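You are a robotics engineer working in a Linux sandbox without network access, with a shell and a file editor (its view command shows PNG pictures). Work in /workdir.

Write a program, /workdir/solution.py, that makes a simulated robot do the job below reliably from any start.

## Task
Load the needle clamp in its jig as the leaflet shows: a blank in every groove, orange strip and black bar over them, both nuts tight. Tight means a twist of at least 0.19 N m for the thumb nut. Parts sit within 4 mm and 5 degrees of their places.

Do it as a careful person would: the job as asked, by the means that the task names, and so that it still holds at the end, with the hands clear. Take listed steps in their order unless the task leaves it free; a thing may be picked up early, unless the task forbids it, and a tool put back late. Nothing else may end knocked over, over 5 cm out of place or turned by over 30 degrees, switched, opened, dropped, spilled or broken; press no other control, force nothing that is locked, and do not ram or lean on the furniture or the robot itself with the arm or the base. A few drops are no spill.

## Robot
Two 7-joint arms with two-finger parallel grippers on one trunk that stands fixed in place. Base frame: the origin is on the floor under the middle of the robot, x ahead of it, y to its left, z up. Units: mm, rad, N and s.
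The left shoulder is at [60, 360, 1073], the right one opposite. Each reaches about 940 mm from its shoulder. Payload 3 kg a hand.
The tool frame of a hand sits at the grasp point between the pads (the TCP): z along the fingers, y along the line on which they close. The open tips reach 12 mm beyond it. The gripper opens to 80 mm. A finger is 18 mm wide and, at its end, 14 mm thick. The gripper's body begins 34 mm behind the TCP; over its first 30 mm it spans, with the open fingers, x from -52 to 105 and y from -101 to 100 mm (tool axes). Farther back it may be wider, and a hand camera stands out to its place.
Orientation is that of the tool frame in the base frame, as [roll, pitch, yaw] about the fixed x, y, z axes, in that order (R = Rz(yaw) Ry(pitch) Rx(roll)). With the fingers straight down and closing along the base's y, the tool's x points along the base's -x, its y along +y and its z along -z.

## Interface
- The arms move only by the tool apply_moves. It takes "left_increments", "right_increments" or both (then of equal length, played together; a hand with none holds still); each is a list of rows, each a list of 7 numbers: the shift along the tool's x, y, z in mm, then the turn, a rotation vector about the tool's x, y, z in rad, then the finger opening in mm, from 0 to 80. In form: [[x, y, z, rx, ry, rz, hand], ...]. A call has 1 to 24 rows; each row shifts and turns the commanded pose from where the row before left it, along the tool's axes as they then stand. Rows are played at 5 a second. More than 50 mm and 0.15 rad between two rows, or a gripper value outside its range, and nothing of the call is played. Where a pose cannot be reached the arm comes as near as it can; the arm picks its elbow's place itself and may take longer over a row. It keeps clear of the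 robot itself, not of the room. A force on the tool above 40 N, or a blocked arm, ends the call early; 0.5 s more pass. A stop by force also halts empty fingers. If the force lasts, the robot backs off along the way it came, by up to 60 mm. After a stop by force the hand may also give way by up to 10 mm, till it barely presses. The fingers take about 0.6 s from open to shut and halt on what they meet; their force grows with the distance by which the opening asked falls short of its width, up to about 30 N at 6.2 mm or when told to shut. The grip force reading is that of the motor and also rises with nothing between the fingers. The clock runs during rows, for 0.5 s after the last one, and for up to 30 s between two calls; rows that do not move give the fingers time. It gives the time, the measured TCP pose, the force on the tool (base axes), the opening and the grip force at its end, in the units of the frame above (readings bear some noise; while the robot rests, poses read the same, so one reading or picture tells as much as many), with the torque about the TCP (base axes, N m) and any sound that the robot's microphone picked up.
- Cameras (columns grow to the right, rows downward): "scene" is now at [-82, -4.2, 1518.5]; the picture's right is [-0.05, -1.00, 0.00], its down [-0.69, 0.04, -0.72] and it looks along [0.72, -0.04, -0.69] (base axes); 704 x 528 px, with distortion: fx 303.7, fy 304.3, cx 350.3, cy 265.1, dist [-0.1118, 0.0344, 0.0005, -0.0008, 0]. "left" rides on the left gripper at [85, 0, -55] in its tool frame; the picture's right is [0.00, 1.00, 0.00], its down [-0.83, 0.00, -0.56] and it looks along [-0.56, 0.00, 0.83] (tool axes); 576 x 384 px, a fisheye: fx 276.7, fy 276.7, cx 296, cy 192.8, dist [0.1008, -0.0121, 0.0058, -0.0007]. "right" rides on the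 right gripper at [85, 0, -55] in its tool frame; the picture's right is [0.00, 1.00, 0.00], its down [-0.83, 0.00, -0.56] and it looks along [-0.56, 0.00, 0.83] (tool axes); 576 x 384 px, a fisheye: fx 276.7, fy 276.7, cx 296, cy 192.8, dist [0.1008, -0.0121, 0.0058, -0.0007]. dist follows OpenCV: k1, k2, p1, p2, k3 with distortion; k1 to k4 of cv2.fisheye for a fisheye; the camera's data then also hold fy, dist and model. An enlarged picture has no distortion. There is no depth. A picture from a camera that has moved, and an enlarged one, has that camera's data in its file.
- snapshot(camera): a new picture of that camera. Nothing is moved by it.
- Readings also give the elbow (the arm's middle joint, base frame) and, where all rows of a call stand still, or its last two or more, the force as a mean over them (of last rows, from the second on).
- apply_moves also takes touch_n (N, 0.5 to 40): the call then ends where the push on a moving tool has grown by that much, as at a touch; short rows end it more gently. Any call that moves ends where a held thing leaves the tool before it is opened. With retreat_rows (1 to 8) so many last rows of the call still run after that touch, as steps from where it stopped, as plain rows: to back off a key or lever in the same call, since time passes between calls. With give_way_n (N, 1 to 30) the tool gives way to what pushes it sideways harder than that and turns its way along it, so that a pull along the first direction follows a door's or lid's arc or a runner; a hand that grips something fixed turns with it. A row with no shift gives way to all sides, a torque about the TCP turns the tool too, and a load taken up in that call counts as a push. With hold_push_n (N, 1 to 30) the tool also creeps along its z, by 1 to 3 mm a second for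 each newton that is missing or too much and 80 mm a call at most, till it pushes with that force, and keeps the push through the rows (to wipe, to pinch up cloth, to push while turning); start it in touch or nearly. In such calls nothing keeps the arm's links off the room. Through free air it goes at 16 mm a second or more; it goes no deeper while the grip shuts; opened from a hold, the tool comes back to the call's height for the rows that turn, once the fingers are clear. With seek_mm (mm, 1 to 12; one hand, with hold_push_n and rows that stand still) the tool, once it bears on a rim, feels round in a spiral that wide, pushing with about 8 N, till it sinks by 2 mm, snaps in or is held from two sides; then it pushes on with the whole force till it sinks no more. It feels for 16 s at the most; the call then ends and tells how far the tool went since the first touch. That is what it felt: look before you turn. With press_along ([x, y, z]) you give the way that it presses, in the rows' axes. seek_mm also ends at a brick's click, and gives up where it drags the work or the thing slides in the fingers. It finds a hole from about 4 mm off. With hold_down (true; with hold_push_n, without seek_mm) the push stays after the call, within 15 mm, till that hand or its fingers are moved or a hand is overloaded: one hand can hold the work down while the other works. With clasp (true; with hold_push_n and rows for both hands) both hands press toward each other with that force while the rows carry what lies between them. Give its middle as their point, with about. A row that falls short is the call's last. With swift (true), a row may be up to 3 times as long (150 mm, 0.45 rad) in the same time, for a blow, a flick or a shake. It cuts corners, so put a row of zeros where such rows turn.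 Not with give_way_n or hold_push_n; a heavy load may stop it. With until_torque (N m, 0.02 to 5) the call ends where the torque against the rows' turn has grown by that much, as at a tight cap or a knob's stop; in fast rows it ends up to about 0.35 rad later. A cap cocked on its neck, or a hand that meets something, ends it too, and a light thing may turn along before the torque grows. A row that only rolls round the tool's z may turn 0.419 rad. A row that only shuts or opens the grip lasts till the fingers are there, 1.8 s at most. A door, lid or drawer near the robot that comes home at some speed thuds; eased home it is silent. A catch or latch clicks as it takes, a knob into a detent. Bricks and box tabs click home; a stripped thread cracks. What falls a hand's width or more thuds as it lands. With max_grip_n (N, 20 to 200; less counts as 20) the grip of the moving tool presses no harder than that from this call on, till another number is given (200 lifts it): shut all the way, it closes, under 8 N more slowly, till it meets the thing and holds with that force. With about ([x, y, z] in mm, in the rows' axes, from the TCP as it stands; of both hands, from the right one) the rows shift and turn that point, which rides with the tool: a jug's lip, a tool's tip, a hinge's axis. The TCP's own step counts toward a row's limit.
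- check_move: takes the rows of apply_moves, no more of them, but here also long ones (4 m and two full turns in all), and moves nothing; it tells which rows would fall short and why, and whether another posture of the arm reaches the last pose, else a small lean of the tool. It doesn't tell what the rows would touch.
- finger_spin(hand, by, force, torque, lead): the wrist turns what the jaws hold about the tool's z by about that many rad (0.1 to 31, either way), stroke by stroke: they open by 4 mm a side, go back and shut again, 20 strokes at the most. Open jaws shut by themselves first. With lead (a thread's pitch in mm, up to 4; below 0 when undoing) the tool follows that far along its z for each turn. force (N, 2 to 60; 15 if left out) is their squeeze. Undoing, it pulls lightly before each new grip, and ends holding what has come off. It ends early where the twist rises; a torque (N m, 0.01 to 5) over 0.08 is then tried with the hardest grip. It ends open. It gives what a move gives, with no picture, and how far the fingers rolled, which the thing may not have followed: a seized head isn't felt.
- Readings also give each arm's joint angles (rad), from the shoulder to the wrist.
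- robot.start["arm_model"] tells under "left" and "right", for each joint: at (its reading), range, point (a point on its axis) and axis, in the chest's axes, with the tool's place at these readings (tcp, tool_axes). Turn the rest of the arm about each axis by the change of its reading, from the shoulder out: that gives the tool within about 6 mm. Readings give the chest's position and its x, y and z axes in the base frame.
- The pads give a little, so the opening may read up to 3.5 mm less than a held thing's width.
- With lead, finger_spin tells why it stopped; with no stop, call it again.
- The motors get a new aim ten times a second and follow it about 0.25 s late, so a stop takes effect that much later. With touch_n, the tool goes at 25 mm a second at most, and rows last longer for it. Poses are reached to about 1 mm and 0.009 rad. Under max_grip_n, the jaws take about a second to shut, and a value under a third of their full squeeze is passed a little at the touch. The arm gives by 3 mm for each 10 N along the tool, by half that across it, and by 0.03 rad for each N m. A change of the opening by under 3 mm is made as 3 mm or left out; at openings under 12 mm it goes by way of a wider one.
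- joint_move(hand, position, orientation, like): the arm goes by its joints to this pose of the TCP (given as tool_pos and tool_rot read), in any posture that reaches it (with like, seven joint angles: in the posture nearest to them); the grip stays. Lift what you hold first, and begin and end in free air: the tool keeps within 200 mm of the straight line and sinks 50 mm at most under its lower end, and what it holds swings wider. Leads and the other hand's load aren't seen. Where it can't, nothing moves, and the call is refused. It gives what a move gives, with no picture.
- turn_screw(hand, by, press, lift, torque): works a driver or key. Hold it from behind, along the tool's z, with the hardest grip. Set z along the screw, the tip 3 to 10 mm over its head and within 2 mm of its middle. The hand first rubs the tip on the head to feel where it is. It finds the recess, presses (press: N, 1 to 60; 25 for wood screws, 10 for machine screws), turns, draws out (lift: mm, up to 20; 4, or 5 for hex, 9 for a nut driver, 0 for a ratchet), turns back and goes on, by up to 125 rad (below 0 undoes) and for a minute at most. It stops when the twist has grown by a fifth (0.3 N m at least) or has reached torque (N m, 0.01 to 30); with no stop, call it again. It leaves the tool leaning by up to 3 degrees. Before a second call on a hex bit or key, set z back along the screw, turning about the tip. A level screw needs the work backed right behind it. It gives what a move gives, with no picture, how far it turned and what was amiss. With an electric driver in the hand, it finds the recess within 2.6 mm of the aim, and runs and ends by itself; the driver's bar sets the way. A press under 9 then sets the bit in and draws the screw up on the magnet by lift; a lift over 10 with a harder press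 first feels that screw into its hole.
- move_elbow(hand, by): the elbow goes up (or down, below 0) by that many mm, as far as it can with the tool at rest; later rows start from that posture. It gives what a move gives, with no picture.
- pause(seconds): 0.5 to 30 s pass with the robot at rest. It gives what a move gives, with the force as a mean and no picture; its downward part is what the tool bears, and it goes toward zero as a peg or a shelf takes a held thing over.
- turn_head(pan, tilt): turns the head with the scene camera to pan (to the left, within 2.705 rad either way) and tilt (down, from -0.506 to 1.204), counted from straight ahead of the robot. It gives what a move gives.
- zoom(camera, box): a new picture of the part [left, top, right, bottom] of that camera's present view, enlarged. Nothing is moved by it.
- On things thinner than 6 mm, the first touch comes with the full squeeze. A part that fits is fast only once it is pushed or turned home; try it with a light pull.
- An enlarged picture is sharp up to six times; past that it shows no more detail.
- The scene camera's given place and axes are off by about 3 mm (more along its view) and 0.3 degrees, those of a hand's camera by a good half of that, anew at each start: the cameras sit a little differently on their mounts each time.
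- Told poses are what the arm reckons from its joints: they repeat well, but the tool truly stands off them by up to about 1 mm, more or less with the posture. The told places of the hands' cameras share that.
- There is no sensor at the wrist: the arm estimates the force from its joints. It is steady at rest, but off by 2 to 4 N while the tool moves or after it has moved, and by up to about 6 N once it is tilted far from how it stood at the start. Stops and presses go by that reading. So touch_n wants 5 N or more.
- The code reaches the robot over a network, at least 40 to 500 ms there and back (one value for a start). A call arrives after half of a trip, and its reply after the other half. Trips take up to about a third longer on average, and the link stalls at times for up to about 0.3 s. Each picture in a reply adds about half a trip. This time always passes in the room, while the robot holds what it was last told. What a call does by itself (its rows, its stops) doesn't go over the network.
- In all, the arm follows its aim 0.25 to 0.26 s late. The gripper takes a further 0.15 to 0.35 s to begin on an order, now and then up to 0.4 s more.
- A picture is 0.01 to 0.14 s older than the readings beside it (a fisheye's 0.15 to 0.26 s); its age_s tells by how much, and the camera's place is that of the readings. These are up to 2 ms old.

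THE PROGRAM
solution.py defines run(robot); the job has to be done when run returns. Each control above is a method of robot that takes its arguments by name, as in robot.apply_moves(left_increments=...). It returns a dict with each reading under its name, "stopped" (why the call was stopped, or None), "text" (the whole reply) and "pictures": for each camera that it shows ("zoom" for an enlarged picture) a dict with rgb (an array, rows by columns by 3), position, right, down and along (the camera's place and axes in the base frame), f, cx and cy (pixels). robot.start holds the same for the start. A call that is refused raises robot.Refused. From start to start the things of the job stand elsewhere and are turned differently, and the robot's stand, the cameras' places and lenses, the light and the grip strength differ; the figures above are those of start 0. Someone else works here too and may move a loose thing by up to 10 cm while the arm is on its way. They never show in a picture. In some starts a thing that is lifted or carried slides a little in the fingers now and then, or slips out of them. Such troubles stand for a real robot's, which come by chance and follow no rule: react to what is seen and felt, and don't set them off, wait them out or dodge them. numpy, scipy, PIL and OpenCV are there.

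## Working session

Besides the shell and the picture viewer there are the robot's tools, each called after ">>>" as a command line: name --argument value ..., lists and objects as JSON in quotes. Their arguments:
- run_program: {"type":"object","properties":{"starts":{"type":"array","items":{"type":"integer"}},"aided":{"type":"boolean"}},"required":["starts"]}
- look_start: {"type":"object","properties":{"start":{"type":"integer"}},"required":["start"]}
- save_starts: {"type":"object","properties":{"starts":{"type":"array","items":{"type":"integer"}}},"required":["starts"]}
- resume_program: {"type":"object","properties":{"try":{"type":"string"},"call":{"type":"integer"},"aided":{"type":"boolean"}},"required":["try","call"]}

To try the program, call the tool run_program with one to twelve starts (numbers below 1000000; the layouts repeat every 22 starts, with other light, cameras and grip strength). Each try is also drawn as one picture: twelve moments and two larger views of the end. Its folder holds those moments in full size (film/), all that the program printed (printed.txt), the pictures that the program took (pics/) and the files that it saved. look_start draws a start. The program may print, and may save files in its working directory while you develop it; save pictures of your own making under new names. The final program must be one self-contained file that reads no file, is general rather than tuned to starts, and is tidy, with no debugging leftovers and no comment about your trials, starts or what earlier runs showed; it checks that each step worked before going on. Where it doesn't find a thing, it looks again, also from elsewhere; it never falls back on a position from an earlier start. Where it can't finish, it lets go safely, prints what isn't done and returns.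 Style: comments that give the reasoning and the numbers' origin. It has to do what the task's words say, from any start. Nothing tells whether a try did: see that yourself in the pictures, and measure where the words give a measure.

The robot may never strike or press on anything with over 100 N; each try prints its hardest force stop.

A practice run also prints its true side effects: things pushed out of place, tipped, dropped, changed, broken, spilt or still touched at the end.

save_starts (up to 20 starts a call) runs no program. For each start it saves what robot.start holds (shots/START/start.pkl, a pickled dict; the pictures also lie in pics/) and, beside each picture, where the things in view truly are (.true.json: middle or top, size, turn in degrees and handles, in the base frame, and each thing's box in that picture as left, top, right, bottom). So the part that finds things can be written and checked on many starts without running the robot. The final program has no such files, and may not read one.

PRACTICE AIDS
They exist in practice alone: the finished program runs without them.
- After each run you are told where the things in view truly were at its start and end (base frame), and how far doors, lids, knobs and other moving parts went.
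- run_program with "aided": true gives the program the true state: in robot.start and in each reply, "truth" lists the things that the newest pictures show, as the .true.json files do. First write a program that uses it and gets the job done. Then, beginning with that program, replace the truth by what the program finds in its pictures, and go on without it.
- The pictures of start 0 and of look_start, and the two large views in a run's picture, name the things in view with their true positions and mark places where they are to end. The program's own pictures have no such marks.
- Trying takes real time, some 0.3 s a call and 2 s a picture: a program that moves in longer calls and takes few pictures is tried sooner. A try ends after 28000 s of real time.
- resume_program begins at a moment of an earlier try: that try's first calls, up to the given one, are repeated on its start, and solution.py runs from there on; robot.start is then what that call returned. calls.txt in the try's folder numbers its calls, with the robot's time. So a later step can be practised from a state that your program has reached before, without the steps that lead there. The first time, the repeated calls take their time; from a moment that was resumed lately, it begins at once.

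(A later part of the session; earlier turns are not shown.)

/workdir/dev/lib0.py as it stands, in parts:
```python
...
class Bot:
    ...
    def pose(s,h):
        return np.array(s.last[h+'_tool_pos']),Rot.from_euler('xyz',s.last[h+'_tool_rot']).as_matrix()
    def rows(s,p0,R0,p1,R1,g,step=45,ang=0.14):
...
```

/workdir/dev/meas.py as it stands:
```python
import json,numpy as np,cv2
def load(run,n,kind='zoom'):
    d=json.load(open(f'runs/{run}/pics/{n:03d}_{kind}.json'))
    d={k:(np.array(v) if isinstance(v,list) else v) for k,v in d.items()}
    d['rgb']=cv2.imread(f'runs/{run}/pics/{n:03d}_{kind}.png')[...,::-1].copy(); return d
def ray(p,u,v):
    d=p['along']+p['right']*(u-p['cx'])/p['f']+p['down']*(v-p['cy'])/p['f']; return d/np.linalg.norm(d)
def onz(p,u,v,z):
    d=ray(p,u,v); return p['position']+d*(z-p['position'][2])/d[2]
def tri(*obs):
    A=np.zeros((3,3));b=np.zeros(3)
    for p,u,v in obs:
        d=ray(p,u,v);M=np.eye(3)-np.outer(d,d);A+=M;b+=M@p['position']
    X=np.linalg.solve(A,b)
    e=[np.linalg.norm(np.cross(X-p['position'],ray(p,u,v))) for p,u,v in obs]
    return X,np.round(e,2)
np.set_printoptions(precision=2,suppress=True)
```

```bash
cd /workdir; cat > /tmp/c.py <<'EOF'
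import sys,pickle; sys.path.insert(0,'dev')
from meas import *
log=pickle.load(open('runs/004_start6/log.pkl','rb'))
def tool(i,dy=0):
    tag,h,(p,R),pic=log[i]; q=dict(pic)
    q['position']=R.T@(pic['position']-p)+[0,dy,0]
    for k in('right','down','along'): q[k]=R.T@pic[k]
    return q
print([l[0] for l in log]); print({k:v for k,v in tool(1).items() if k!='rgb'})
A=tool(1,39.95);B=tool(2,-39.95);C=tool(3,10.15);D=tool(3,-10.15)
def K(n,*o): print(n,*tri(*o))
K('near top inner',(A,257,312),(B,835-576,307),(C,165,851-576),(D,405,851-576))
K('far top inner',(A,331,467),(B,765-576,461),(C,177,956-576),(D,396,956-576))
K('near top outer',(A,96,315),(C,54,851-576))
K('near top outer',(B,1000-576,308),(D,518,851-576))
K('far top outer',(A,205,471),(C,92,959-576))
K('tip silhouette inner',(A,370,108),(B,733-576,102))
K('tip corner2',(A,383,139),(B,713-576,134))
K('tip corner3',(A,348,120),(B,752-576,113))
K('x-groove near bottom',(A,290,186),(B,805-576,181))
K('x-groove near lower lip',(A,327,156),(B,768-576,152))
K('x-groove near upper lip',(A,300,212),(B,794-576,207))
K('x-groove far upper lip',(A,366,373),(B,731-576,368))
K('x-groove far lower lip',(A,388,313),(B,708-576,308))
K('z-groove top near lip',(A,290,373),(B,804-576,368))
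K('z-groove top far lip',(A,306,413),(B,790-576,408))
K('z-groove top bottom',(A,274,396),(B,822-576,388))
K('tip lip far',(A,397,179),(B,700-576,174))
K('tip far2',(A,406,231),(B,692-576,226))
K('finger outer tip',(A,145,104),(C,34,706-576))
K('finger outer bend',(A,8,317),(A,8,317.1))
R='004_start6'; L=lambda n:load(R,n)
p27,p28,p30,p33,p34,p36,p37,p40,p41=map(L,(27,28,30,33,34,36,37,40,41))
print('nut top',[onz(p33,u-1152,v,753) for u,v in((1381,305),(1530,308),(1458,355),(1455,272),(1435,314),(1473,315),(1454,325),(1454,303))])
print('nut bottom',onz(p33,1457-1152,220,742),onz(p33,1457-1152,220,743),onz(p33,1457-1152,215,740))
print('strip hole',[onz(p34,u,v-576,766) for u,v in((324,672),(383,660),(360,641),(347,690))],onz(p34,409,754-576,766),onz(p34,475,1,766))
print('bar hole',[onz(p34,u,v-576,770) for u,v in((232,1009),(279,1000),(259,988),(252,1021))],onz(p34,352,943-576,770),onz(p34,307,1063-576,770))
print('blocks R',[onz(p27,u-1152,v-576,758) for u,v in((1339,865),(1456,865),(1456,891),(1341,891),(1272,899),(1317,899),(1338,1053),(1298,1053),(1362,1059),(1463,1059),(1463,1078),(1363,1078))])
print('blocks R foot',[onz(p27,u-1152,v-576,750) for u,v in((1339,839),(1456,839),(1283,873),(1331,873),(1364,1027),(1463,1027),(1262,1071))])
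print('blocks L',[onz(p40,u,v-1152,758) for u,v in((137,1433),(251,1433),(251,1458),(138,1458),(277,1467),(322,1467),(318,1619),(279,1619),(158,1626),(257,1626),(257,1644),(159,1644))],onz(p40,366,1637-1152,750))
print('comb',[onz(p28,u,v,770) for u,v in((98,447),(98,468),(98,483),(98,546),(108,546),(192,546),(212,546),(194,482),(216,482))],[onz(p28,u,v,762) for u,v in((140,520),(155,520))],onz(p28,200,338,750),onz(p28,200,318,740))
EOF
python3 /tmp/c.py | sed 's/array//g'
```

```text
['jig', 'f80', 'f80', 'f20', 'f0', 'jaw', 'jaw', 'jaw', 'jawtop', 'jawtop', 'jigR', 'combR', 'jig', 'nut', 'holes', 'pal', 'pal', 'jigL', 'combL']
{'position': ([ 84.01,  -0.08, -55.83]), 'right': ([ 0.,  1., -0.]), 'down': ([-0.83,  0.  , -0.56]), 'along': ([-0.56,  0.  ,  0.83]), 'f': 1404.4, 'cx': 949.4, 'cy': -298.9, 'age_s': 0.171}
near top inner [ 9.03 -0.15 -8.31] [0.07 0.03 0.05 0.05]
far top inner [-7.99 -0.07 -8.37] [0.02 0.12 0.14 0.22]
near top outer [ 8.98 -9.49 -8.35] [0.05 0.05]
near top outer [ 9.24  9.35 -8.5 ] [0.01 0.01]
far top outer [-8.2  -8.22 -8.48] [0. 0.]
tip silhouette inner [6.79 0.12 8.53] [0.11 0.11]
tip corner2 [ 2.64 -0.14  9.17] [0.06 0.06]
tip corner3 [8.8  0.03 5.89] [0.13 0.13]
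x-groove near bottom [11.81 -0.11 -1.66] [0.03 0.03]
x-groove near lower lip [ 9.05 -0.14  2.67] [0.02 0.02]
x-groove near upper lip [ 9.29 -0.15 -1.68] [0.02 0.02]
x-groove far upper lip [-8.28 -0.1  -1.87] [0.05 0.05]
x-groove far lower lip [-8.45 -0.15  2.74] [0.02 0.02]
z-groove top near lip [ 2.28 -0.15 -8.04] [0.04 0.04]
z-groove top far lip [-1.72 -0.1  -8.32] [0.06 0.06]
z-groove top bottom [ 3.3  -0.07 -9.98] [0.03 0.03]
tip lip far [-1.79 -0.12  9.14] [0.04 0.04]
tip far2 [-6.34 -0.09  8.01] [0.02 0.02]
finger outer tip [  7.47 -14.99   8.24] [0.06 0.06]
finger outer bend [ 84.01  39.87 -55.83] [0. 0.]
nut top [([ 910.07, -346.19,  753.  ]), ([ 910.94, -319.98,  753.  ]), ([ 925.44, -333.74,  753.  ]), ([ 900.45, -332.45,  753.  ]), ([ 912.76, -336.9 ,  753.  ]), ([ 913.05, -330.18,  753.  ]), ([ 916.09, -333.77,  753.  ]), ([ 909.46, -333.29,  753.  ])]
nut bottom [ 901.26 -333.35  742.  ] [ 899.89 -333.14  743.  ] [ 902.57 -333.66  740.  ]
strip hole [([ 758.23, -229.21,  766.  ]), ([ 756.36, -221.66,  766.  ]), ([ 753.44, -225.58,  766.  ]), ([ 761.09, -225.3 ,  766.  ])] [ 771.75 -213.57  766.  ] [ 744.06 -213.19  766.  ]
bar hole [([ 819.46, -230.24,  770.  ]), ([ 817.38, -223.  ,  770.  ]), ([ 814.64, -226.88,  770.  ]), ([ 822.27, -226.34,  770.  ])] [ 804.77 -214.48  770.  ] [ 832.51 -214.71  770.  ]
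blocks R [([ 780.93, -172.62,  758.  ]), ([ 781.03, -148.14,  758.  ]), ([ 788.68, -148.31,  758.  ]), ([ 788.58, -172.83,  758.  ]), ([ 790.93, -187.83,  758.  ]), ([ 790.97, -178.18,  758.  ]), ([ 843.68, -178.12,  758.  ]), ([ 843.64, -187.8 ,  758.  ]), ([ 846.04, -172.48,  758.  ]), ([ 846.15, -147.91,  758.  ]), ([ 853.68, -148.06,  758.  ]), ([ 853.57, -172.78,  758.  ])]
blocks R foot [([ 781.07, -173.58,  750.  ]), ([ 781.17, -148.37,  750.  ]), ([ 791.18, -186.8 ,  750.  ]), ([ 791.23, -176.2 ,  750.  ]), ([ 844.35, -172.67,  750.  ]), ([ 844.46, -148.07,  750.  ]), ([ 861.95, -200.21,  750.  ])]
blocks L [([778.24,  48.18, 758.  ]), ([778.25,  71.85, 758.  ]), ([785.52,  71.7 , 758.  ]), ([785.52,  47.81, 758.  ]), ([788.21,  77.18, 758.  ]), ([788.21,  86.76, 758.  ]), ([839.6 ,  86.66, 758.  ]), ([839.6 ,  77.31, 758.  ]), ([842.28,  48.12, 758.  ]), ([842.28,  71.99, 758.  ]), ([849.32,  71.87, 758.  ]), ([849.32,  47.88, 758.  ])] [857.76  99.36 750.  ]
comb [([ 708.11, -140.21,  770.  ]), ([ 712.19, -140.23,  770.  ]), ([ 715.17, -140.24,  770.  ]), ([ 728.34, -140.28,  770.  ]), ([ 728.35, -138.51,  770.  ]), ([ 728.41, -123.6 ,  770.  ]), ([ 728.42, -120.05,  770.  ]), ([ 715.03, -123.89,  770.  ]), ([ 715.05, -120.15,  770.  ])] [([ 728.21, -132.56,  762.  ]), ([ 728.22, -129.8 ,  762.  ])] [ 697.53 -122.14  750.  ] [ 698.02 -121.3   740.  ]
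```

```bash
cd /workdir; mkdir -p src; cat > src/10_geometry.py <<'EOF'
import itertools

import cv2
import numpy as np
from scipy.spatial import ConvexHull
from scipy.spatial.transform import Rotation

# ---------------------------------------------------------------------------
# Geometry. A pose is a 4 x 4 matrix; lengths are mm, angles rad.
# ---------------------------------------------------------------------------

X, Y, Z = np.eye(3)
DEG = np.pi / 180
inv = np.linalg.inv
norm = np.linalg.norm


def unit(v):
    return v / np.maximum(norm(v, axis=-1, keepdims=True), 1e-9)


def pose(place=(0, 0, 0), turn=(0, 0, 0)):
    """The pose with this place and this rotation vector."""
    T = np.eye(4)
    T[:3, :3] = Rotation.from_rotvec(np.asarray(turn, float)).as_matrix()
    T[:3, 3] = place
    return T


def shift(x=0.0, y=0.0, z=0.0):
    return pose((x, y, z))


def turn(axis, angle):
    return pose(turn=np.asarray(axis) * angle)


def apply(T, points):
    return np.asarray(points, float) @ T[:3, :3].T + T[:3, 3]


def rotvec(T):
    return Rotation.from_matrix(T[:3, :3]).as_rotvec()


def placed(T, place):
    """T's orientation at another place."""
    T = T.copy()
    T[:3, 3] = place
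    return T


def heading(T):
    return np.arctan2(T[1, 0], T[0, 0])


def tilt(T):
    return np.arccos(np.clip(T[2, 2], -1, 1))


def flat(place, yaw=0.0):
    """The pose of a thing that lies level."""
    return pose(place, Z * yaw)


def wrap(angle, period=2 * np.pi):
    return (angle + period / 2) % period - period / 2


def span(limit, step):
    """Steps from -limit to limit, zero among them."""
    n = int(round(limit / step))
    return np.arange(-n, n + 1) * step


def box(xs, ys, zs):
    return np.array(list(itertools.product(xs, ys, zs)), float)


def drum(x, y, radius, zs):
    """The corners of an upright, twelve-sided cylinder."""
    return np.array([(x + radius * np.cos(a), y + radius * np.sin(a), z)
                     for a in np.arange(12) * np.pi / 6 for z in zs])


def planes(corners):
    """The faces of a convex solid, as rows (outward normal, offset)."""
    return np.unique(np.round(ConvexHull(corners).equations, 6), axis=0)


def hidden(eye, points, solids, margin):
    """Which points lie behind one of the solids, each grown by the margin."""
    rays = points - eye
    out = np.zeros(len(points), bool)
    for faces in solids:
        gap = faces[:, :3] @ eye + faces[:, 3] - margin
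        rate = rays @ faces[:, :3].T
        at = -gap / np.where(np.abs(rate) < 1e-9, 1e-9, rate)
        enter = np.where(rate <= -1e-9, at, 0).max(1)
        leave = np.where(rate > -1e-9, at, 1).min(1)
        out |= np.maximum(enter, 0) < np.minimum(leave, 1)
    return out


EOF
cat > src/20_vision.py <<'EOF'
# ---------------------------------------------------------------------------
# Pictures, and fitting a part's edges to them.
# ---------------------------------------------------------------------------

class View:
    """A picture with its camera. `fix` is the correction of the camera's told pose."""

    def __init__(self, picture, fix=np.eye(4)):
        self.rgb = np.asarray(picture["rgb"], np.float32)
        self.smooth = cv2.GaussianBlur(self.rgb, (0, 0), 0.8)
        axes = np.stack([picture[k] for k in ("right", "down", "along")], 1)
        self.T = pose(picture["position"], Rotation.from_matrix(axes).as_rotvec()) @ fix
        self.eye = self.T[:3, 3]
        self.focal = np.array([picture["f"], picture.get("fy", picture["f"])])
        self.centre = np.array([picture["cx"], picture["cy"]])
        self.lens, self.dist = picture.get("model"), picture.get("dist")
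        self.size = np.array(self.rgb.shape[1::-1])
        self.screens = []  # (pose, solids) of whatever may stand in the way

    def project(self, points):
        c = (np.asarray(points, float) - self.eye) @ self.T[:3, :3]
        k = self.dist
        if self.lens == "fisheye":
            a = np.arctan2(norm(c[..., :2], axis=-1), c[..., 2])[..., None]
            a = np.minimum(a, 1.6)
            xy = unit(c[..., :2]) * a * np.polyval([k[3], k[2], k[1], k[0], 1], a * a)
        else:
            xy = c[..., :2] / np.maximum(c[..., 2:], 1e-3)
            if self.lens:
                r2 = np.minimum((xy ** 2).sum(-1, keepdims=True), 4)
                p = np.array([k[3], k[2]])
                xy = xy * (np.polyval([k[4], k[1], k[0], 1], r2) + 2 * (xy @ p)[..., None]) + p * r2
        return self.centre + self.focal * xy

    def inside(self, pixels, border=3):
        return ((pixels > border) & (pixels < self.size - 1 - border)).all(-1)

    def shows(self, points):
        """Which points are in the picture and not behind a screen."""
        ok = self.inside(self.project(points))
        for T, solids in self.screens:
            back = inv(T)
            ok[ok] = ~hidden(apply(back, self.eye), apply(back, points[ok]), solids, 0.7)
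        return ok

    def sample(self, pixels):
        """The colours at a two-dimensional array of pixels."""
        return cv2.remap(self.smooth, pixels.astype(np.float32), None, cv2.INTER_LINEAR,
                         borderMode=cv2.BORDER_REPLICATE)


def dotted(lines, step):
    """Points every `step` along polylines, with their directions."""
    points, along = [np.zeros((0, 3))], [np.zeros((0, 3))]
    for line in lines:
        line = np.asarray(line, float)
        for a, b in zip(line, line[1:]):
            n = max(1, int(round(norm(b - a) / step)))
            points.append(a + np.outer((np.arange(n) + 0.5) / n, b - a))
            along.append(np.tile(unit(b - a), (n, 1)))
    return np.vstack(points), np.vstack(along)


def ring(x, y, z, radius, n=24):
    # A fitted point is the middle of a chord, so the corners lie a little outside.
    a, radius = np.linspace(0, 2 * np.pi, n + 1), radius / np.cos(np.pi / n)
    return np.stack([x + radius * np.cos(a), y + radius * np.sin(a), np.full(n + 1, z)], 1)


def frame(xs, ys, z):
    return [(xs[i], ys[j], z) for i, j in ((0, 0), (1, 0), (1, 1), (0, 1), (0, 0))]


class Shape:
    """A part: the edges that show in pictures, and convex solids that hide them.

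    `rods` (end, end, radius) are cylinders, whose outline depends on the eye.
    """

    def __init__(self, lines, solids, rods=(), step=2.0):
        self.points, self.along = dotted(lines, step)
        self.rods, self.step = rods, step
        self.corners = list(solids)
        self.solids = [planes(s) for s in solids]

    def edges(self, eye):
        outline = []
        for a, b, radius in self.rods:
            a, b = np.array(a, float), np.array(b, float)
            axis = unit(b - a)
            to_eye = eye - a - axis * ((eye - a) @ axis)
            near = min(radius / max(norm(to_eye), 1e-6), 1.0)
            for side in (-1, 1):
                off = near * unit(to_eye) + side * np.sqrt(1 - near ** 2) * np.cross(axis, unit(to_eye))
                outline.append([a + radius * off, b + radius * off])
        points, along = dotted(outline, self.step)
        points, along = np.vstack([self.points, points]), np.vstack([self.along, along])
        # The solids are shrunk, so that an edge is not hidden by its own faces.
        seen = ~hidden(eye, points, self.solids, -0.15)
        return points[seen], along[seen]


def profiles(view, shape, T, reach):
    """The contrast across each visible edge point, out to `reach` mm either side.

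    Gives the contrast by pixel of offset, the pixels a mm at each point, and
    how each point's offset changes with a small move in the part's own axes.
    """
    points, along = shape.edges(apply(inv(T), view.eye))
    seen = view.shows(apply(T, points))
    points, along = points[seen], along[seen]
    if not len(points):
        return None
    here = apply(T, points)
    pixels = view.project(here)
    tangent = unit(view.project(apply(T, points + 0.1 * along)) - pixels)
    normal = tangent[:, ::-1] * (1, -1)
    rate = np.stack([10 * ((view.project(here + 0.1 * axis) - pixels) * normal).sum(1)
                     for axis in T[:3, :3].T], 1)
    scale = norm(rate, axis=1)
    offsets = span(np.clip(reach * scale.max(), 3, 150) + 2, 1)
    grid = pixels[:, None] + offsets[:, None] * normal[:, None]
    colour = sum(view.sample(grid + k * tangent[:, None]) for k in (-3, -1.5, 0, 1.5, 3)) / 5
    # Contrast counts against the local brightness: the black bar on the dark jig matters too.
    contrast = norm(np.gradient(colour, axis=1), axis=2) / np.sqrt(colour.mean(2) + 15)
    return contrast * view.inside(grid, 1), scale, np.hstack([rate, np.cross(points, rate)])


FAINT = 0.3  # contrast that grain alone stays under


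def search(views, shape, T, moves, blur):
    """The pose, out of T and these small moves (rows of six), that puts most edges on contrast."""
    reach = norm(moves[:, :3], axis=1).max() + norm(moves[:, 3:], axis=1).max() * 125
    score = np.zeros(len(moves))
    for view in views:
        found = profiles(view, shape, T, reach)
        if found is None:
            continue
        contrast, scale, jacobian = (a[::1 + len(a) // 500] for a in found)
        width = max(blur * np.median(scale), 1.0)
        merit = cv2.dilate(contrast / (contrast + 3 * FAINT), np.ones((1, 2 * int(width) + 1)))
        merit = cv2.GaussianBlur(merit, (2 * int(2 * width) + 1, 1), width)
        last = merit.shape[1] - 1
        for row, slope in zip(merit, jacobian):
            score += row[np.clip(np.rint(moves @ slope + last / 2), 0, last).astype(int)]
    best = moves[np.argmax(score)]
    return T @ pose(best[:3], best[3:])


def grid_moves(*axes):
    """All sums of the given steps; each axis is (a move of six numbers, limit, step)."""
    steps = np.array(list(itertools.product(*(span(limit, step) for _, limit, step in axes))))
    return steps @ np.array([move for move, _, _ in axes], float)


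def fit(views, shape, T, spread, reach=1.5):
    """Fit the shape's edges to the views, starting from T.

    `spread` is how far each of the six coordinates is expected to be off (0 holds it).
    Gives the pose and the share of the visible edge points that found their edge.
    """
    spread = np.maximum(spread, 1e-6)
    moved, share = np.zeros(6), 0.0
    for width in (reach, reach, 0.6 * reach, 0.6, 0.4, 0.3, 0.3):
        rows, gaps, weights = [], [], []
        for view in views:
            found = profiles(view, shape, T, 2 * width)
            if found is None:
                continue
            contrast, scale, jacobian = found
            left, mid, right = contrast[:, :-2], contrast[:, 1:-1], contrast[:, 2:]
            offset = np.arange(mid.shape[1]) - mid.shape[1] // 2 \
                + 0.5 * (right - left) / np.maximum(2 * mid - left - right, 1e-6)
            slack = np.maximum(width * scale, 1.2)[:, None]
            merit = np.where((mid > left) & (mid >= right) & (mid > FAINT),
                             mid / (mid + 3 * FAINT) / (1 + (offset / slack) ** 2) ** 2, 0)
            pick = np.arange(len(mid)), merit.argmax(1)
            rows.append(jacobian)
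            gaps.append(np.where(merit[pick] > 0, offset[pick] / slack[:, 0], 9))
            weights.append(np.stack([merit[pick], slack[:, 0]], 1))
        if not rows:
            return T, 0.0
        rows, gaps, (merit, slack) = np.vstack(rows), np.concatenate(gaps), np.vstack(weights).T
        rows = rows / slack[:, None]
        step = np.linalg.solve((rows.T * merit) @ rows + np.diag(spread ** -2.0),
                               (rows.T * merit) @ gaps - moved / spread ** 2)
        T, moved = T @ pose(step[:3], step[3:]), moved + step
        share = (np.abs(gaps) < 1).sum() / max(len(gaps), 30)
    return T, share


EOF
cat > dev/dv.py <<'EOF'
import glob,json,pickle,sys,os
import numpy as np, cv2
_src=''.join(open(f).read() for f in sorted(glob.glob('/workdir/src/*.py')))
exec(compile(_src,'solution','exec'),globals())
np.set_printoptions(precision=2,suppress=True,linewidth=160)
def loadpic(run,n):
    f=glob.glob(f'/workdir/runs/{run}*/pics/{n:03d}_*.json')[0] if isinstance(n,int) else glob.glob(f'/workdir/runs/{run}*/pics/{n}.json')[0]
    d={k:(np.array(v) if isinstance(v,list) else v) for k,v in json.load(open(f)).items()}
    d['rgb']=cv2.imread(f[:-4]+'png')[...,::-1].copy(); return d
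def overlay(view,*pairs,k=1):
    im=np.clip(view.rgb,0,255).astype('u1')[...,::-1].copy()
    if k!=1: im=cv2.resize(im,None,fx=k,fy=k,interpolation=cv2.INTER_CUBIC)
    for (shape,T),col in zip(pairs,[(0,255,0),(255,0,255),(0,255,255),(255,255,0)]*9):
        P,_=shape.edges(apply(inv(T),view.eye)); P=apply(T,P); P=P[view.shows(P)]
        for u in view.project(P): cv2.circle(im,tuple(np.rint(((u+.5)*k-.5)*16).astype(int)),14,col,-1,cv2.LINE_AA,4)
    return im
def mont(ims,cols,out='/workdir/pics/m.png',scale=1):
    h=max(i.shape[0] for i in ims); w=max(i.shape[1] for i in ims)
    g=np.zeros(((len(ims)+cols-1)//cols*h,cols*w,3),np.uint8)
    for k,i in enumerate(ims): g[k//cols*h:k//cols*h+i.shape[0],k%cols*w:k%cols*w+i.shape[1]]=i
    if scale!=1: g=cv2.resize(g,None,fx=scale,fy=scale,interpolation=cv2.INTER_AREA)
    cv2.imwrite(out,g)
def toolT(d,h):
    return pose(d[h+'_tool_pos'],Rotation.from_euler('xyz',d[h+'_tool_rot']).as_rotvec())
def show(T): return '%s %s'%(T[:3,3],rotvec(T)/DEG)
EOF
cat > /tmp/d.py <<'EOF'
import sys; sys.path.insert(0,'dev')
from dv import *
def pads(w):
    lines=[]
    o=np.array([-0.4,0,3.0])
    for s in(-1,1):
        for line in ([(6.8,0.3,8.55),(6.8,9,8.55)],[(-8.0,0,-8.35),(-8.0,8,-8.35)],[(-8.0,0,-8.35),(-8.3,0,-1.9)],[(-8.45,0,2.75),(-8.2,0,5.8),(-6.35,0,8.05),(-1.8,0,9.15)],[(2.65,0,9.15),(6.8,0,8.55)],
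             [(9.1,9.4,-8.35),(9.1,9.3,4)],[(8.5,8.2,-8.4),(-8.1,8.2,-8.4)]):
            L=np.array(line)+o; L[:,1]=s*(L[:,1]+w/2); lines.append(L)
    return Shape(lines,[],step=0.8)
res=[];ims=[]
for s in range(12):
    d=pickle.load(open(f'shots/{s}/start.pkl','rb'))
    for h in('left','right'):
        v=View(d['pictures'][h]);T=toolT(d,h);sh=pads(d[h+'_grip_width'])
        e=np.eye(6)
        T1=search([v],sh,T,grid_moves((e[0],6,.5),(e[1],5,.5),(e[2],6,.5)),0.3)
        T1,q=fit([v],sh,T1,[3,3,3,.003,.003,.003],0.8)
        D=inv(T)@T1; cam=inv(T)@v.T; true=inv(T1)@v.T
        print(s,h,show(D),round(q,2),'told cam',cam[:3,3],'true',true[:3,3]);res.append([*D[:3,3],*true[:3,3]])
        if s in(0,5): ims.append(overlay(v,(sh,T1),k=3)[720:1080,380:1400])
print(np.mean(res,0),np.std(res,0))
mont(ims,1)
EOF
python3 /tmp/d.py
```

```text
0 left [ 1.01 -2.42 -0.12] [0.02 0.01 0.01] 0.98 told cam [ 85.49  -0.68 -54.87] true [ 84.49   1.72 -54.74]
0 right [-0.34 -0.55  0.09] [ 0.09  0.02 -0.06] 0.99 told cam [ 85.11  -0.13 -55.83] true [ 85.47   0.42 -55.89]
1 left [ 3.4   0.   -2.25] [-0.02  0.    0.03] 0.97 told cam [ 85.4   -0.87 -54.8 ] true [ 82.    -0.89 -52.55]
1 right [ 0.06 -1.26 -0.32] [ 0.06  0.02 -0.05] 0.99 told cam [ 85.2   -0.67 -55.9 ] true [ 85.15   0.61 -55.55]
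2 left [ 0.08 -0.43 -0.35] [ 0.12  0.01 -0.05] 0.98 told cam [ 84.17  -0.7  -54.95] true [ 84.1   -0.3  -54.58]
2 right [-1.23  0.93  2.39] [-0.07  0.01  0.04] 1.0 told cam [ 85.09  -0.13 -55.87] true [ 86.33  -1.06 -58.24]
3 left [-2.39  0.04 -0.39] [-0.12  0.01  0.09] 0.98 told cam [ 84.21   0.03 -54.53] true [ 86.6   -0.03 -54.13]
3 right [-0.24  0.71 -1.75] [-0.05  0.03  0.01] 0.96 told cam [ 84.5    0.02 -55.9 ] true [ 84.76  -0.66 -54.11]
4 left [-1.34  0.85  2.01] [ 0.01  0.03 -0.01] 0.98 told cam [ 84.5   0.9 -54.7] true [ 85.87   0.06 -56.67]
4 right [-1.83  3.06  2.54] [ 0.01  0.01 -0.03] 0.97 told cam [ 85.     0.63 -55.9 ] true [ 86.84  -2.39 -58.43]
5 left [ 0.79 -0.81  0.2 ] [0.02 0.02 0.  ] 0.98 told cam [ 84.1   -0.38 -54.6 ] true [ 83.33   0.4  -54.78]
5 right [ 0.73 -0.77 -1.78] [ 0.06  0.01 -0.01] 0.99 told cam [ 85.    -0.27 -55.7 ] true [ 84.28   0.46 -53.9 ]
6 left [0.57 0.08 2.04] [-0.12  0.02  0.07] 0.98 told cam [ 84.09  -0.08 -54.77] true [ 83.54  -0.14 -56.77]
6 right [ 1.2  -0.37 -2.8 ] [-0.03  0.02  0.02] 0.99 told cam [ 84.71   0.1  -55.73] true [ 83.53   0.47 -52.89]
7 left [ 3.08  0.09 -3.56] [ 0.04  0.02 -0.01] 0.99 told cam [ 86.1    0.12 -54.8 ] true [ 83.04   0.01 -51.22]
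7 right [ 2.63 -0.67 -0.64] [-0.04  0.01  0.01] 0.99 told cam [ 85.8   -0.18 -55.8 ] true [ 83.19   0.5  -55.14]
8 left [ 0.72  1.88 -3.4 ] [0.02 0.01 0.01] 0.98 told cam [ 85.4    1.07 -54.6 ] true [ 84.69  -0.84 -51.18]
8 right [0.18 0.18 0.85] [-0.02  0.01  0.06] 0.97 told cam [ 85.4    0.68 -56.1 ] true [ 85.23   0.43 -56.94]
9 left [-0.06  1.9  -0.15] [-0.09  0.02  0.07] 0.99 told cam [ 85.91   0.9  -54.63] true [ 85.98  -1.02 -54.46]
9 right [-1.01  1.24  0.77] [ 0.    0.02 -0.01] 0.99 told cam [ 85.51   0.2  -55.83] true [ 86.54  -1.03 -56.57]
10 left [1.25 0.26 1.6 ] [-0.08  0.    0.07] 1.0 told cam [ 86.1  -0.5 -54.5] true [ 84.85  -0.78 -56.1 ]
10 right [-0.35 -1.82 -1.83] [ 0.03  0.   -0.03] 1.0 told cam [ 85.1   -0.51 -55.8 ] true [ 85.45   1.32 -53.97]
11 left [ 0.84 -2.22  4.15] [ 0.01  0.01 -0.01] 0.99 told cam [ 85.41  -1.05 -54.53] true [ 84.58   1.18 -58.66]
11 right [-1.74 -0.77  0.45] [ 0.    0.01 -0.02] 0.98 told cam [ 84.81  -0.48 -55.33] true [ 86.56   0.32 -55.76]
[  0.25  -0.04  -0.09  84.85  -0.05 -55.13] [1.44 1.27 1.92 1.28 0.9  1.98]
```

View /workdir/pics/m.png

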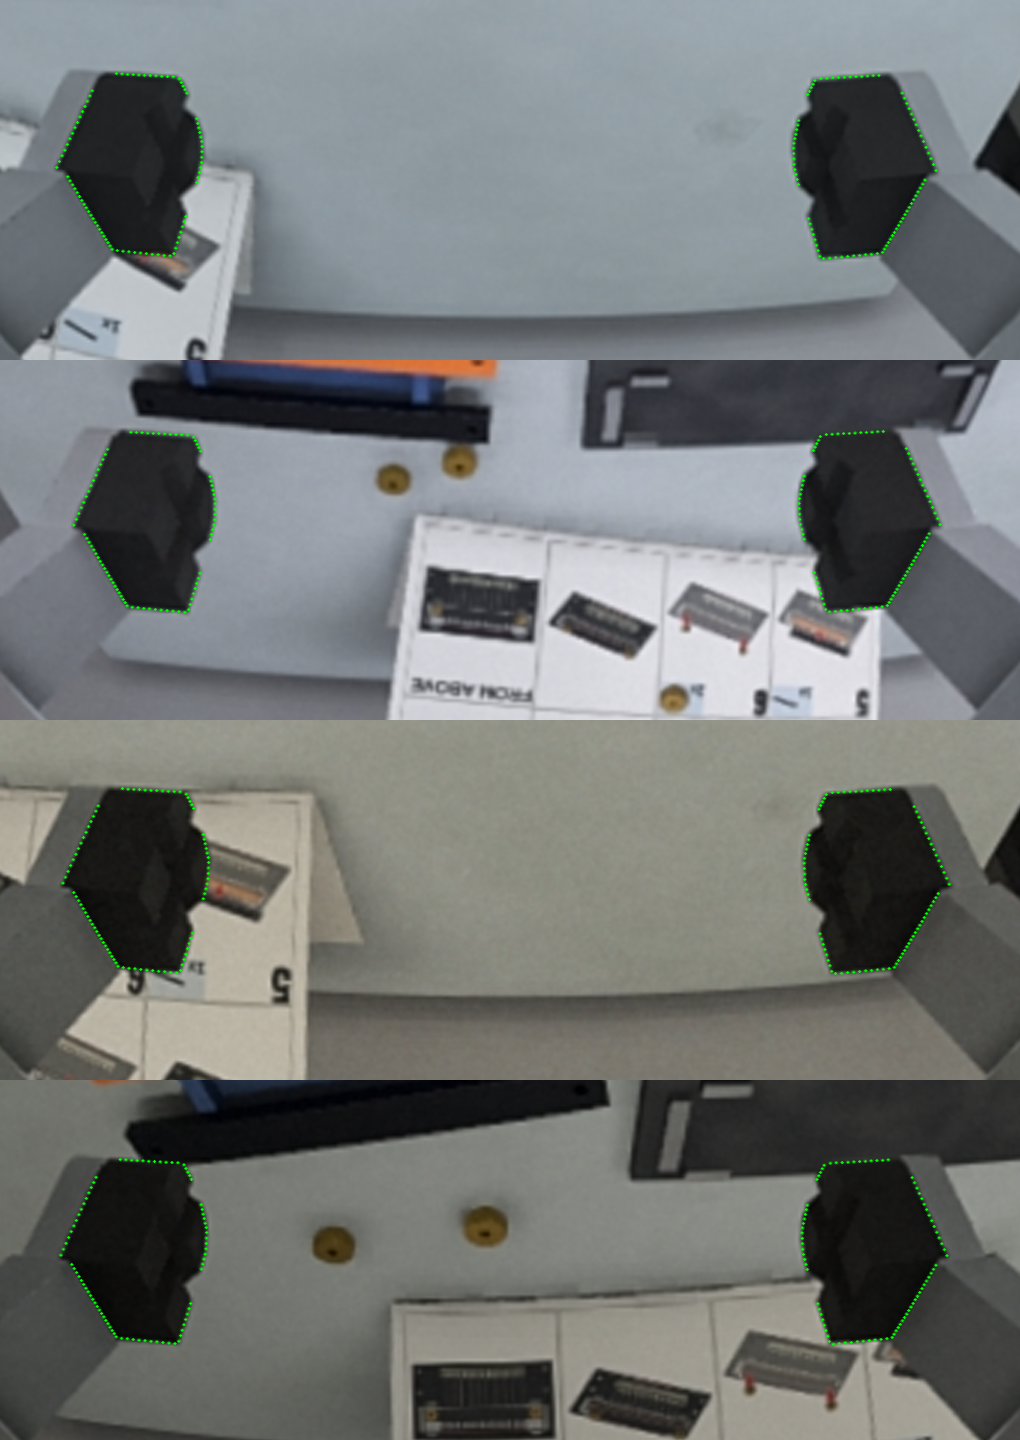

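```bash
cd /workdir; cat > /tmp/e.py <<'EOF'
import sys; sys.path.insert(0,'dev')
from dv import *
for run in('003','004','005'):
  log=pickle.load(open(glob.glob(f'runs/{run}*/log.pkl')[0],'rb'))
  for tag,h,pr,pic in log:
    if pr is None: continue
    T=np.eye(4);T[:3,3],T[:3,:3]=pr; v=View(pic); c=inv(T)@v.T
    print(run,tag,h,T[:3,3],'cam in tool',c[:3,3],'base diff',v.eye-apply(T,[85,0,-55]),np.round(rotvec(c)*1000,1))
for s in range(12):
    d=pickle.load(open(f'shots/{s}/start.pkl','rb'))
    for h in('left','right'):
        v=View(d['pictures'][h]);T=toolT(d,h);print(s,h,T[:3,3],v.eye-apply(T,[85,0,-55]),np.round(rotvec(inv(T)@v.T)*1000,1))
EOF
python3 /tmp/e.py | cut -c1-150
```

```text
003  right [ 694.  -393.2  906.8] cam in tool [ 85.38   0.08 -55.87] base diff [0.18 0.08 0.93] [-467.2 -466.1 1521.6]
003  right [ 694.  -393.2  906.8] cam in tool [ 85.38   0.08 -55.87] base diff [0.18 0.08 0.93] [-467.5 -466.2 1521.6]
003  right [ 734.1 -374.9  907. ] cam in tool [ 85.46   0.01 -55.79] base diff [0.06 0.01 0.91] [-466.8 -465.6 1522.4]
003  right [ 734.4 -367.   907. ] cam in tool [ 85.29  -0.03 -55.71] base diff [ 0.16 -0.04  0.75] [-467.1 -466.6 1521. ]
003  left [757.9 256.  929.4] cam in tool [ 84.29  -0.34 -55.08] base diff [ 0.67 -0.34 -0.24] [-465.8 -465.9 1520.8]
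004 f80 right [ 534.9 -392.8  945.7] cam in tool [ 84.01  -0.08 -55.83] base diff [ 0.99 -0.08  0.83] [-466.6 -465.6 1519.7]
004 f80 right [ 534.9 -392.8  945.7] cam in tool [ 84.11   0.02 -55.93] base diff [0.89 0.02 0.93] [-466.7 -465.6 1519.4]
004 f20 right [ 535.3 -392.9  945.5] cam in tool [ 84.51   0.2  -56.03] base diff [0.49 0.2  1.03] [-466.3 -466.2 1521.5]
004 f0 right [ 534.4 -392.7  945.7] cam in tool [ 84.71   0.   -55.63] base diff [0.29 0.   0.63] [-465.8 -466.4 1521.6]
004 jaw right [ 645.2 -489.   844.6] cam in tool [ 84.77  -0.25 -55.75] base diff [ 0.23 -0.25  0.75] [-465.3 -466.8 1520.1]
004 jaw right [ 644.8 -393.4  846.1] cam in tool [ 84.73  -0.21 -55.56] base diff [ 0.26 -0.21  0.56] [-465.9 -466.1 1520.6]
004 jaw right [ 645.1 -296.3  844.7] cam in tool [ 84.8    0.35 -55.6 ] base diff [0.2  0.35 0.6 ] [-465.9 -467.1 1520.4]
004 jawtop right [ 693.1 -490.6  826.5] cam in tool [ 85.31   0.33 -55.55] base diff [0.04 0.33 0.63] [-465.9 -466.7 1521.2]
004 jawtop right [ 694.8 -296.1  827.4] cam in tool [ 85.46   0.28 -55.67] base diff [-0.    0.28  0.81] [-465.8 -466.1 1521.1]
004 jigR right [ 706.  -139.7  864.6] cam in tool [ 84.8   -0.25 -55.9 ] base diff [ 0.2  -0.25  0.9 ] [-465.2 -465.6 1521. ]
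004 combR right [ 706.  -139.7  864.6] cam in tool [ 84.8   -0.35 -55.8 ] base diff [ 0.2  -0.35  0.8 ] [-465.3 -465.5 1521.2]
004 jig right [704.7 -60.6 865.2] cam in tool [ 84.6    0.35 -55.7 ] base diff [0.4  0.35 0.7 ] [-465.4 -465.7 1521.1]
004 nut right [ 765.6 -299.7  846.2] cam in tool [ 84.8   -0.45 -55.9 ] base diff [ 0.2  -0.45  0.9 ] [-465.8 -465.6 1521.3]
004 holes right [ 765.6 -299.7  846.2] cam in tool [ 84.8   -0.45 -55.8 ] base diff [ 0.2  -0.45  0.8 ] [-465.8 -465.7 1521.4]
004 pal left [744.3 273.2 844.4] cam in tool [ 84.5   -0.38 -54.9 ] base diff [ 0.5  -0.38 -0.1 ] [-466.5 -467.3 1521.6]
004 pal left [744.3 273.2 844.4] cam in tool [ 84.5   -0.38 -54.9 ] base diff [ 0.5  -0.38 -0.1 ] [-466.6 -467.5 1521.5]
004 jigL left [704.2  79.9 864.9] cam in tool [ 84.1   -0.08 -54.9 ] base diff [ 0.9  -0.08 -0.1 ] [-466.  -467.1 1521.6]
004 combL left [704.2  79.9 864.9] cam in tool [ 84.    -0.08 -55.  ] base diff [ 1.   -0.08  0.  ] [-466.  -467.2 1521.5]
005  left [ 500.4  130.3 1060.2] cam in tool [ 84.88   1.02 -54.79] base diff [ 1.02 -0.24 -0.02] [-466.3 -469.1 1517.4]
005  left [ 500.1  130.2 1060.3] cam in tool [ 84.74   1.01 -54.59] base diff [ 1.01 -0.48 -0.02] [-465.3 -471.  1517.6]
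005  left [ 500.   130.1 1060.3] cam in tool [ 84.85   0.87 -54.76] base diff [ 0.87 -0.28 -0.02] [-467.7 -468.8 1517.3]
005  left [ 499.9  130.1 1060.3] cam in tool [ 84.93   0.97 -54.7 ] base diff [ 0.97 -0.28 -0.12] [-467.7 -468.8 1517.3]
0 left [ 650.2  255.2 1009.5] [-0.49 -0.68 -0.13] [-466.7 -468.1 1519.6]
0 right [ 482.1 -252.8 1082.3] [-0.11 -0.13  0.83] [-467.6 -469.3 1519.5]
1 left [ 467.5  229.5 1083.4] [-0.4  -0.87 -0.2 ] [-467.7 -467.2 1520.9]
1 right [ 598.4 -294.6 1025.8] [-0.2  -0.67  0.9 ] [-467.9 -467.3 1521. ]
2 left [ 493.8  172.6 1056.9] [ 0.83 -0.7  -0.05] [-468.6 -468.5 1520.7]
2 right [ 623.7 -207.3 1026.6] [-0.09 -0.13  0.87] [-467.8 -468.6 1520.9]
3 left [ 504.6  211.  1029.1] [ 0.79  0.03 -0.47] [-470.5 -467.5 1519.3]
3 right [ 535.7 -213.1 1032.9] [0.5  0.02 0.9 ] [-469.1 -466.2 1519.5]
4 left [ 584.6  240.3 1035. ] [ 0.5  0.9 -0.3] [-466.7 -466.6 1518.2]
4 right [ 601.1 -204.7 1027.6] [-0.    0.63  0.9 ] [-466.8 -465.3 1517.9]
5 left [ 631.7  205.2 1054.6] [ 0.9  -0.38 -0.4 ] [-466.1 -466.6 1519.4]
5 right [ 586.3 -266.9  987. ] [-0.   -0.27  0.7 ] [-466.8 -465.2 1518.7]
6 left [ 580.8  203.9 1000.3] [ 0.91 -0.08 -0.23] [-464.6 -465.7 1522.2]
6 right [ 367.9 -645.1 1003.6] [0.29 0.1  0.73] [-466.8 -465.9 1521.6]
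7 left [545.3 215.9 999.3] [-1.1   0.12 -0.2 ] [-469.8 -464.7 1519.9]
7 right [ 479.1 -268.7 1042.9] [-0.8  -0.18  0.8 ] [-470.2 -466.  1518.7]
8 left [ 480.5  227.1 1004. ] [-0.4   1.07 -0.4 ] [-468.7 -467.4 1520.2]
8 right [ 521.6 -258.5 1010.6] [-0.4   0.68  1.1 ] [-468.6 -467.8 1519.7]
9 left [ 613.8  239.  1048.9] [-0.91  0.9  -0.37] [-467.  -468.9 1519.9]
9 right [ 497.9 -203.7 1061. ] [-0.51  0.2   0.83] [-466.7 -467.9 1520. ]
10 left [454.  730.8 986.6] [-1.1 -0.5 -0.5] [-470.4 -470.3 1520.3]
10 right [ 580.9 -243.8  993.2] [-0.1  -0.51  0.8 ] [-470.3 -470.1 1520.3]
11 left [ 497.4  205.2 1015.5] [-0.41 -1.05 -0.47] [-467.4 -466.6 1519. ]
11 right [ 623.3 -235.5 1007.9] [ 0.19 -0.48  0.33] [-468.6 -467.4 1519.5]
```

```bash
cd /workdir; cat > /tmp/f.py <<'EOF'
import sys; sys.path.insert(0,'dev')
from dv import *
exec(open('/tmp/d.py').read().split('res=[]')[0])
d=pickle.load(open(f'shots/6/start.pkl','rb'));fix={}
for h in('left','right'):
    v=View(d['pictures'][h]);T=toolT(d,h);sh=pads(d[h+'_grip_width']);e=np.eye(6)
    T1=search([v],sh,T,grid_moves((e[0],6,.5),(e[1],5,.5),(e[2],6,.5)),0.3)
    T1,q=fit([v],sh,T1,[3,3,3,.003,.003,.003],0.8)
    fix[h]=inv(v.T)@T@inv(T1)@v.T
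pickle.dump(fix,open('/tmp/fix6.pkl','wb'))
V={n:View(loadpic('004',n),fix['right' if n<35 else 'left']) for n in(13,15,17,21,23,27,28,30,33,34,36,37,40,41)}
def onz(n,u,v,z):
    w=V[n];r=w.T[:3,:3]@[*((np.array([u,v])-w.centre)/w.focal),1];return w.eye+r*(z-w.eye[2])/r[2]
def tri(*obs):
    A=np.zeros((3,3));b=np.zeros(3)
    for n,u,v in obs:
        d=unit(onz(n,u,v,0)-V[n].eye);M=np.eye(3)-np.outer(d,d);A+=M;b+=M@V[n].eye
    return np.linalg.solve(A,b)
print('comb top',tri((28,98,447),(30,689-576,247)),'bottom',tri((28,97,391),(30,704-576,227)),tri((28,98,546),(30,700-576,283),(27,1493-1152,693-576)))
print('block',tri((27,1463-1152,1078-576),(30,740-576,416)))
print('stud',tri((13,189,390),(21,176,857-576)),tri((17,1538-1152,298),(23,959-576,734-576)))
for zp in(747,748):
  print(zp)
  print('blocks R',np.array([onz(27,u-1152,v-576,zp+8)[:2] for u,v in((1339,865),(1456,865),(1456,891),(1341,891),(1272,899),(1317,899),(1338,1053),(1298,1053),(1362,1059),(1463,1059),(1463,1078),(1363,1078))]).T)
  print('blocks R foot',np.array([onz(27,u-1152,v-576,zp)[:2] for u,v in((1339,839),(1456,839),(1283,873),(1331,873),(1364,1027),(1463,1027),(1262,1071))]).T)
  print('blocks L',np.array([onz(40,u,v-1152,zp+8)[:2] for u,v in((137,1433),(251,1433),(251,1458),(138,1458),(277,1467),(322,1467),(318,1619),(279,1619),(158,1626),(257,1626),(257,1644),(159,1644))]).T,onz(40,366,1637-1152,zp))
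  print('comb',np.array([onz(28,u,v,zp+20)[:2] for u,v in((98,447),(98,468),(98,483),(98,546),(108,546),(192,546),(212,546),(194,482),(216,482))]).T,[onz(28,u,v,zp+12) for u,v in((140,520),(155,520))],onz(28,200,338,zp),onz(28,200,318,740))
print('nut top',np.array([onz(33,u-1152,v,753) for u,v in((1381,305),(1530,308),(1458,355),(1455,272),(1435,314),(1473,315),(1454,325),(1454,303))]).T)
print('nut bottom',onz(33,1457-1152,220,742),onz(33,1457-1152,220,743),onz(33,1457-1152,215,740))
print('strip hole',np.array([onz(34,u,v-576,766) for u,v in((324,672),(383,660),(360,641),(347,690))]).T,onz(34,409,754-576,766),onz(34,475,1,766))
print('bar hole',np.array([onz(34,u,v-576,770) for u,v in((232,1009),(279,1000),(259,988),(252,1021))]).T,onz(34,352,943-576,770),onz(34,307,1063-576,770))
EOF
python3 /tmp/f.py
```

```text
comb top [ 708.84 -139.87  768.46] bottom [ 708.91 -140.04  748.37] [ 729.14 -139.9   768.17]
block [ 856.07 -147.73  754.23]
stud [ 651.94 -503.32  782.35] [ 636.89 -283.68  782.13]
747
blocks R [[ 782.43  782.51  790.17  790.09  792.46  792.49  845.31  845.28  847.67  847.76  855.31  855.22]
 [-172.32 -147.8  -147.98 -172.54 -187.55 -177.89 -177.82 -187.52 -172.17 -147.56 -147.7  -172.46]]
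blocks R foot [[ 782.56  782.64  792.7   792.74  845.97  846.06  863.62]
 [-173.29 -148.04 -186.52 -175.91 -172.36 -147.71 -199.95]]
blocks L [[783.91 783.84 791.34 791.42 794.09 794.06 847.09 847.12 850.01 849.91 857.18 857.28]
 [ 46.98  71.4   71.26  46.6   76.91  86.78  86.75  77.11  46.99  71.62  71.51  46.75]] [865.42  99.82 747.  ]
comb [[ 709.47  713.56  716.54  729.73  729.74  729.79  729.8   716.39  716.4 ]
 [-139.87 -139.88 -139.89 -139.93 -138.16 -123.23 -119.68 -123.53 -119.78]] [array([ 729.59, -132.21,  759.  ]), array([ 729.6 , -129.45,  759.  ])] [ 698.86 -121.79  747.  ] [ 698.07 -121.26  740.  ]
748
blocks R [[ 781.45  781.53  789.14  789.06  791.41  791.45  843.94  843.91  846.28  846.37  853.88  853.79]
 [-172.12 -147.75 -147.92 -172.33 -187.26 -177.65 -177.59 -187.22 -171.97 -147.51 -147.65 -172.26]]
blocks R foot [[ 781.62  781.7   791.7   791.74  844.66  844.75  862.21]
 [-173.09 -147.99 -186.24 -175.69 -172.17 -147.67 -199.59]]
blocks L [[782.93 782.86 790.32 790.39 793.05 793.02 845.73 845.77 848.64 848.54 855.76 855.86]
 [ 47.17  71.45  71.31  46.8   76.93  86.74  86.71  77.12  47.19  71.67  71.56  46.95]] [864.02  99.71 748.  ]
comb [[ 708.89  712.95  715.92  729.02  729.03  729.07  729.08  715.77  715.78]
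 [-139.87 -139.88 -139.89 -139.93 -138.17 -123.34 -119.81 -123.63 -119.91]] [array([ 728.92, -132.25,  760.  ]), array([ 728.92, -129.51,  760.  ])] [ 698.41 -121.89  748.  ] [ 698.07 -121.26  740.  ]
nut top [[ 907.14  907.96  922.23  897.67  909.77  910.05  913.04  906.53]
 [-344.96 -319.24 -332.73 -331.48 -335.84 -329.25 -332.77 -332.3 ]
 [ 753.    753.    753.    753.    753.    753.    753.    753.  ]]
nut bottom [ 898.76 -332.4   742.  ] [ 897.38 -332.2   743.  ] [ 900.09 -332.72  740.  ]
strip hole [[ 757.83  755.99  753.14  760.63]
 [-230.36 -222.97 -226.81 -226.53]
 [ 766.    766.    766.    766.  ]] [ 771.06 -215.04  766.  ] [ 743.94 -214.69  766.  ]
bar hole [[ 817.72  815.67  813.    820.47]
 [-231.38 -224.3  -228.09 -227.56]
 [ 770.    770.    770.    770.  ]] [ 803.33 -215.97  770.  ] [ 830.49 -216.18  770.  ]
```

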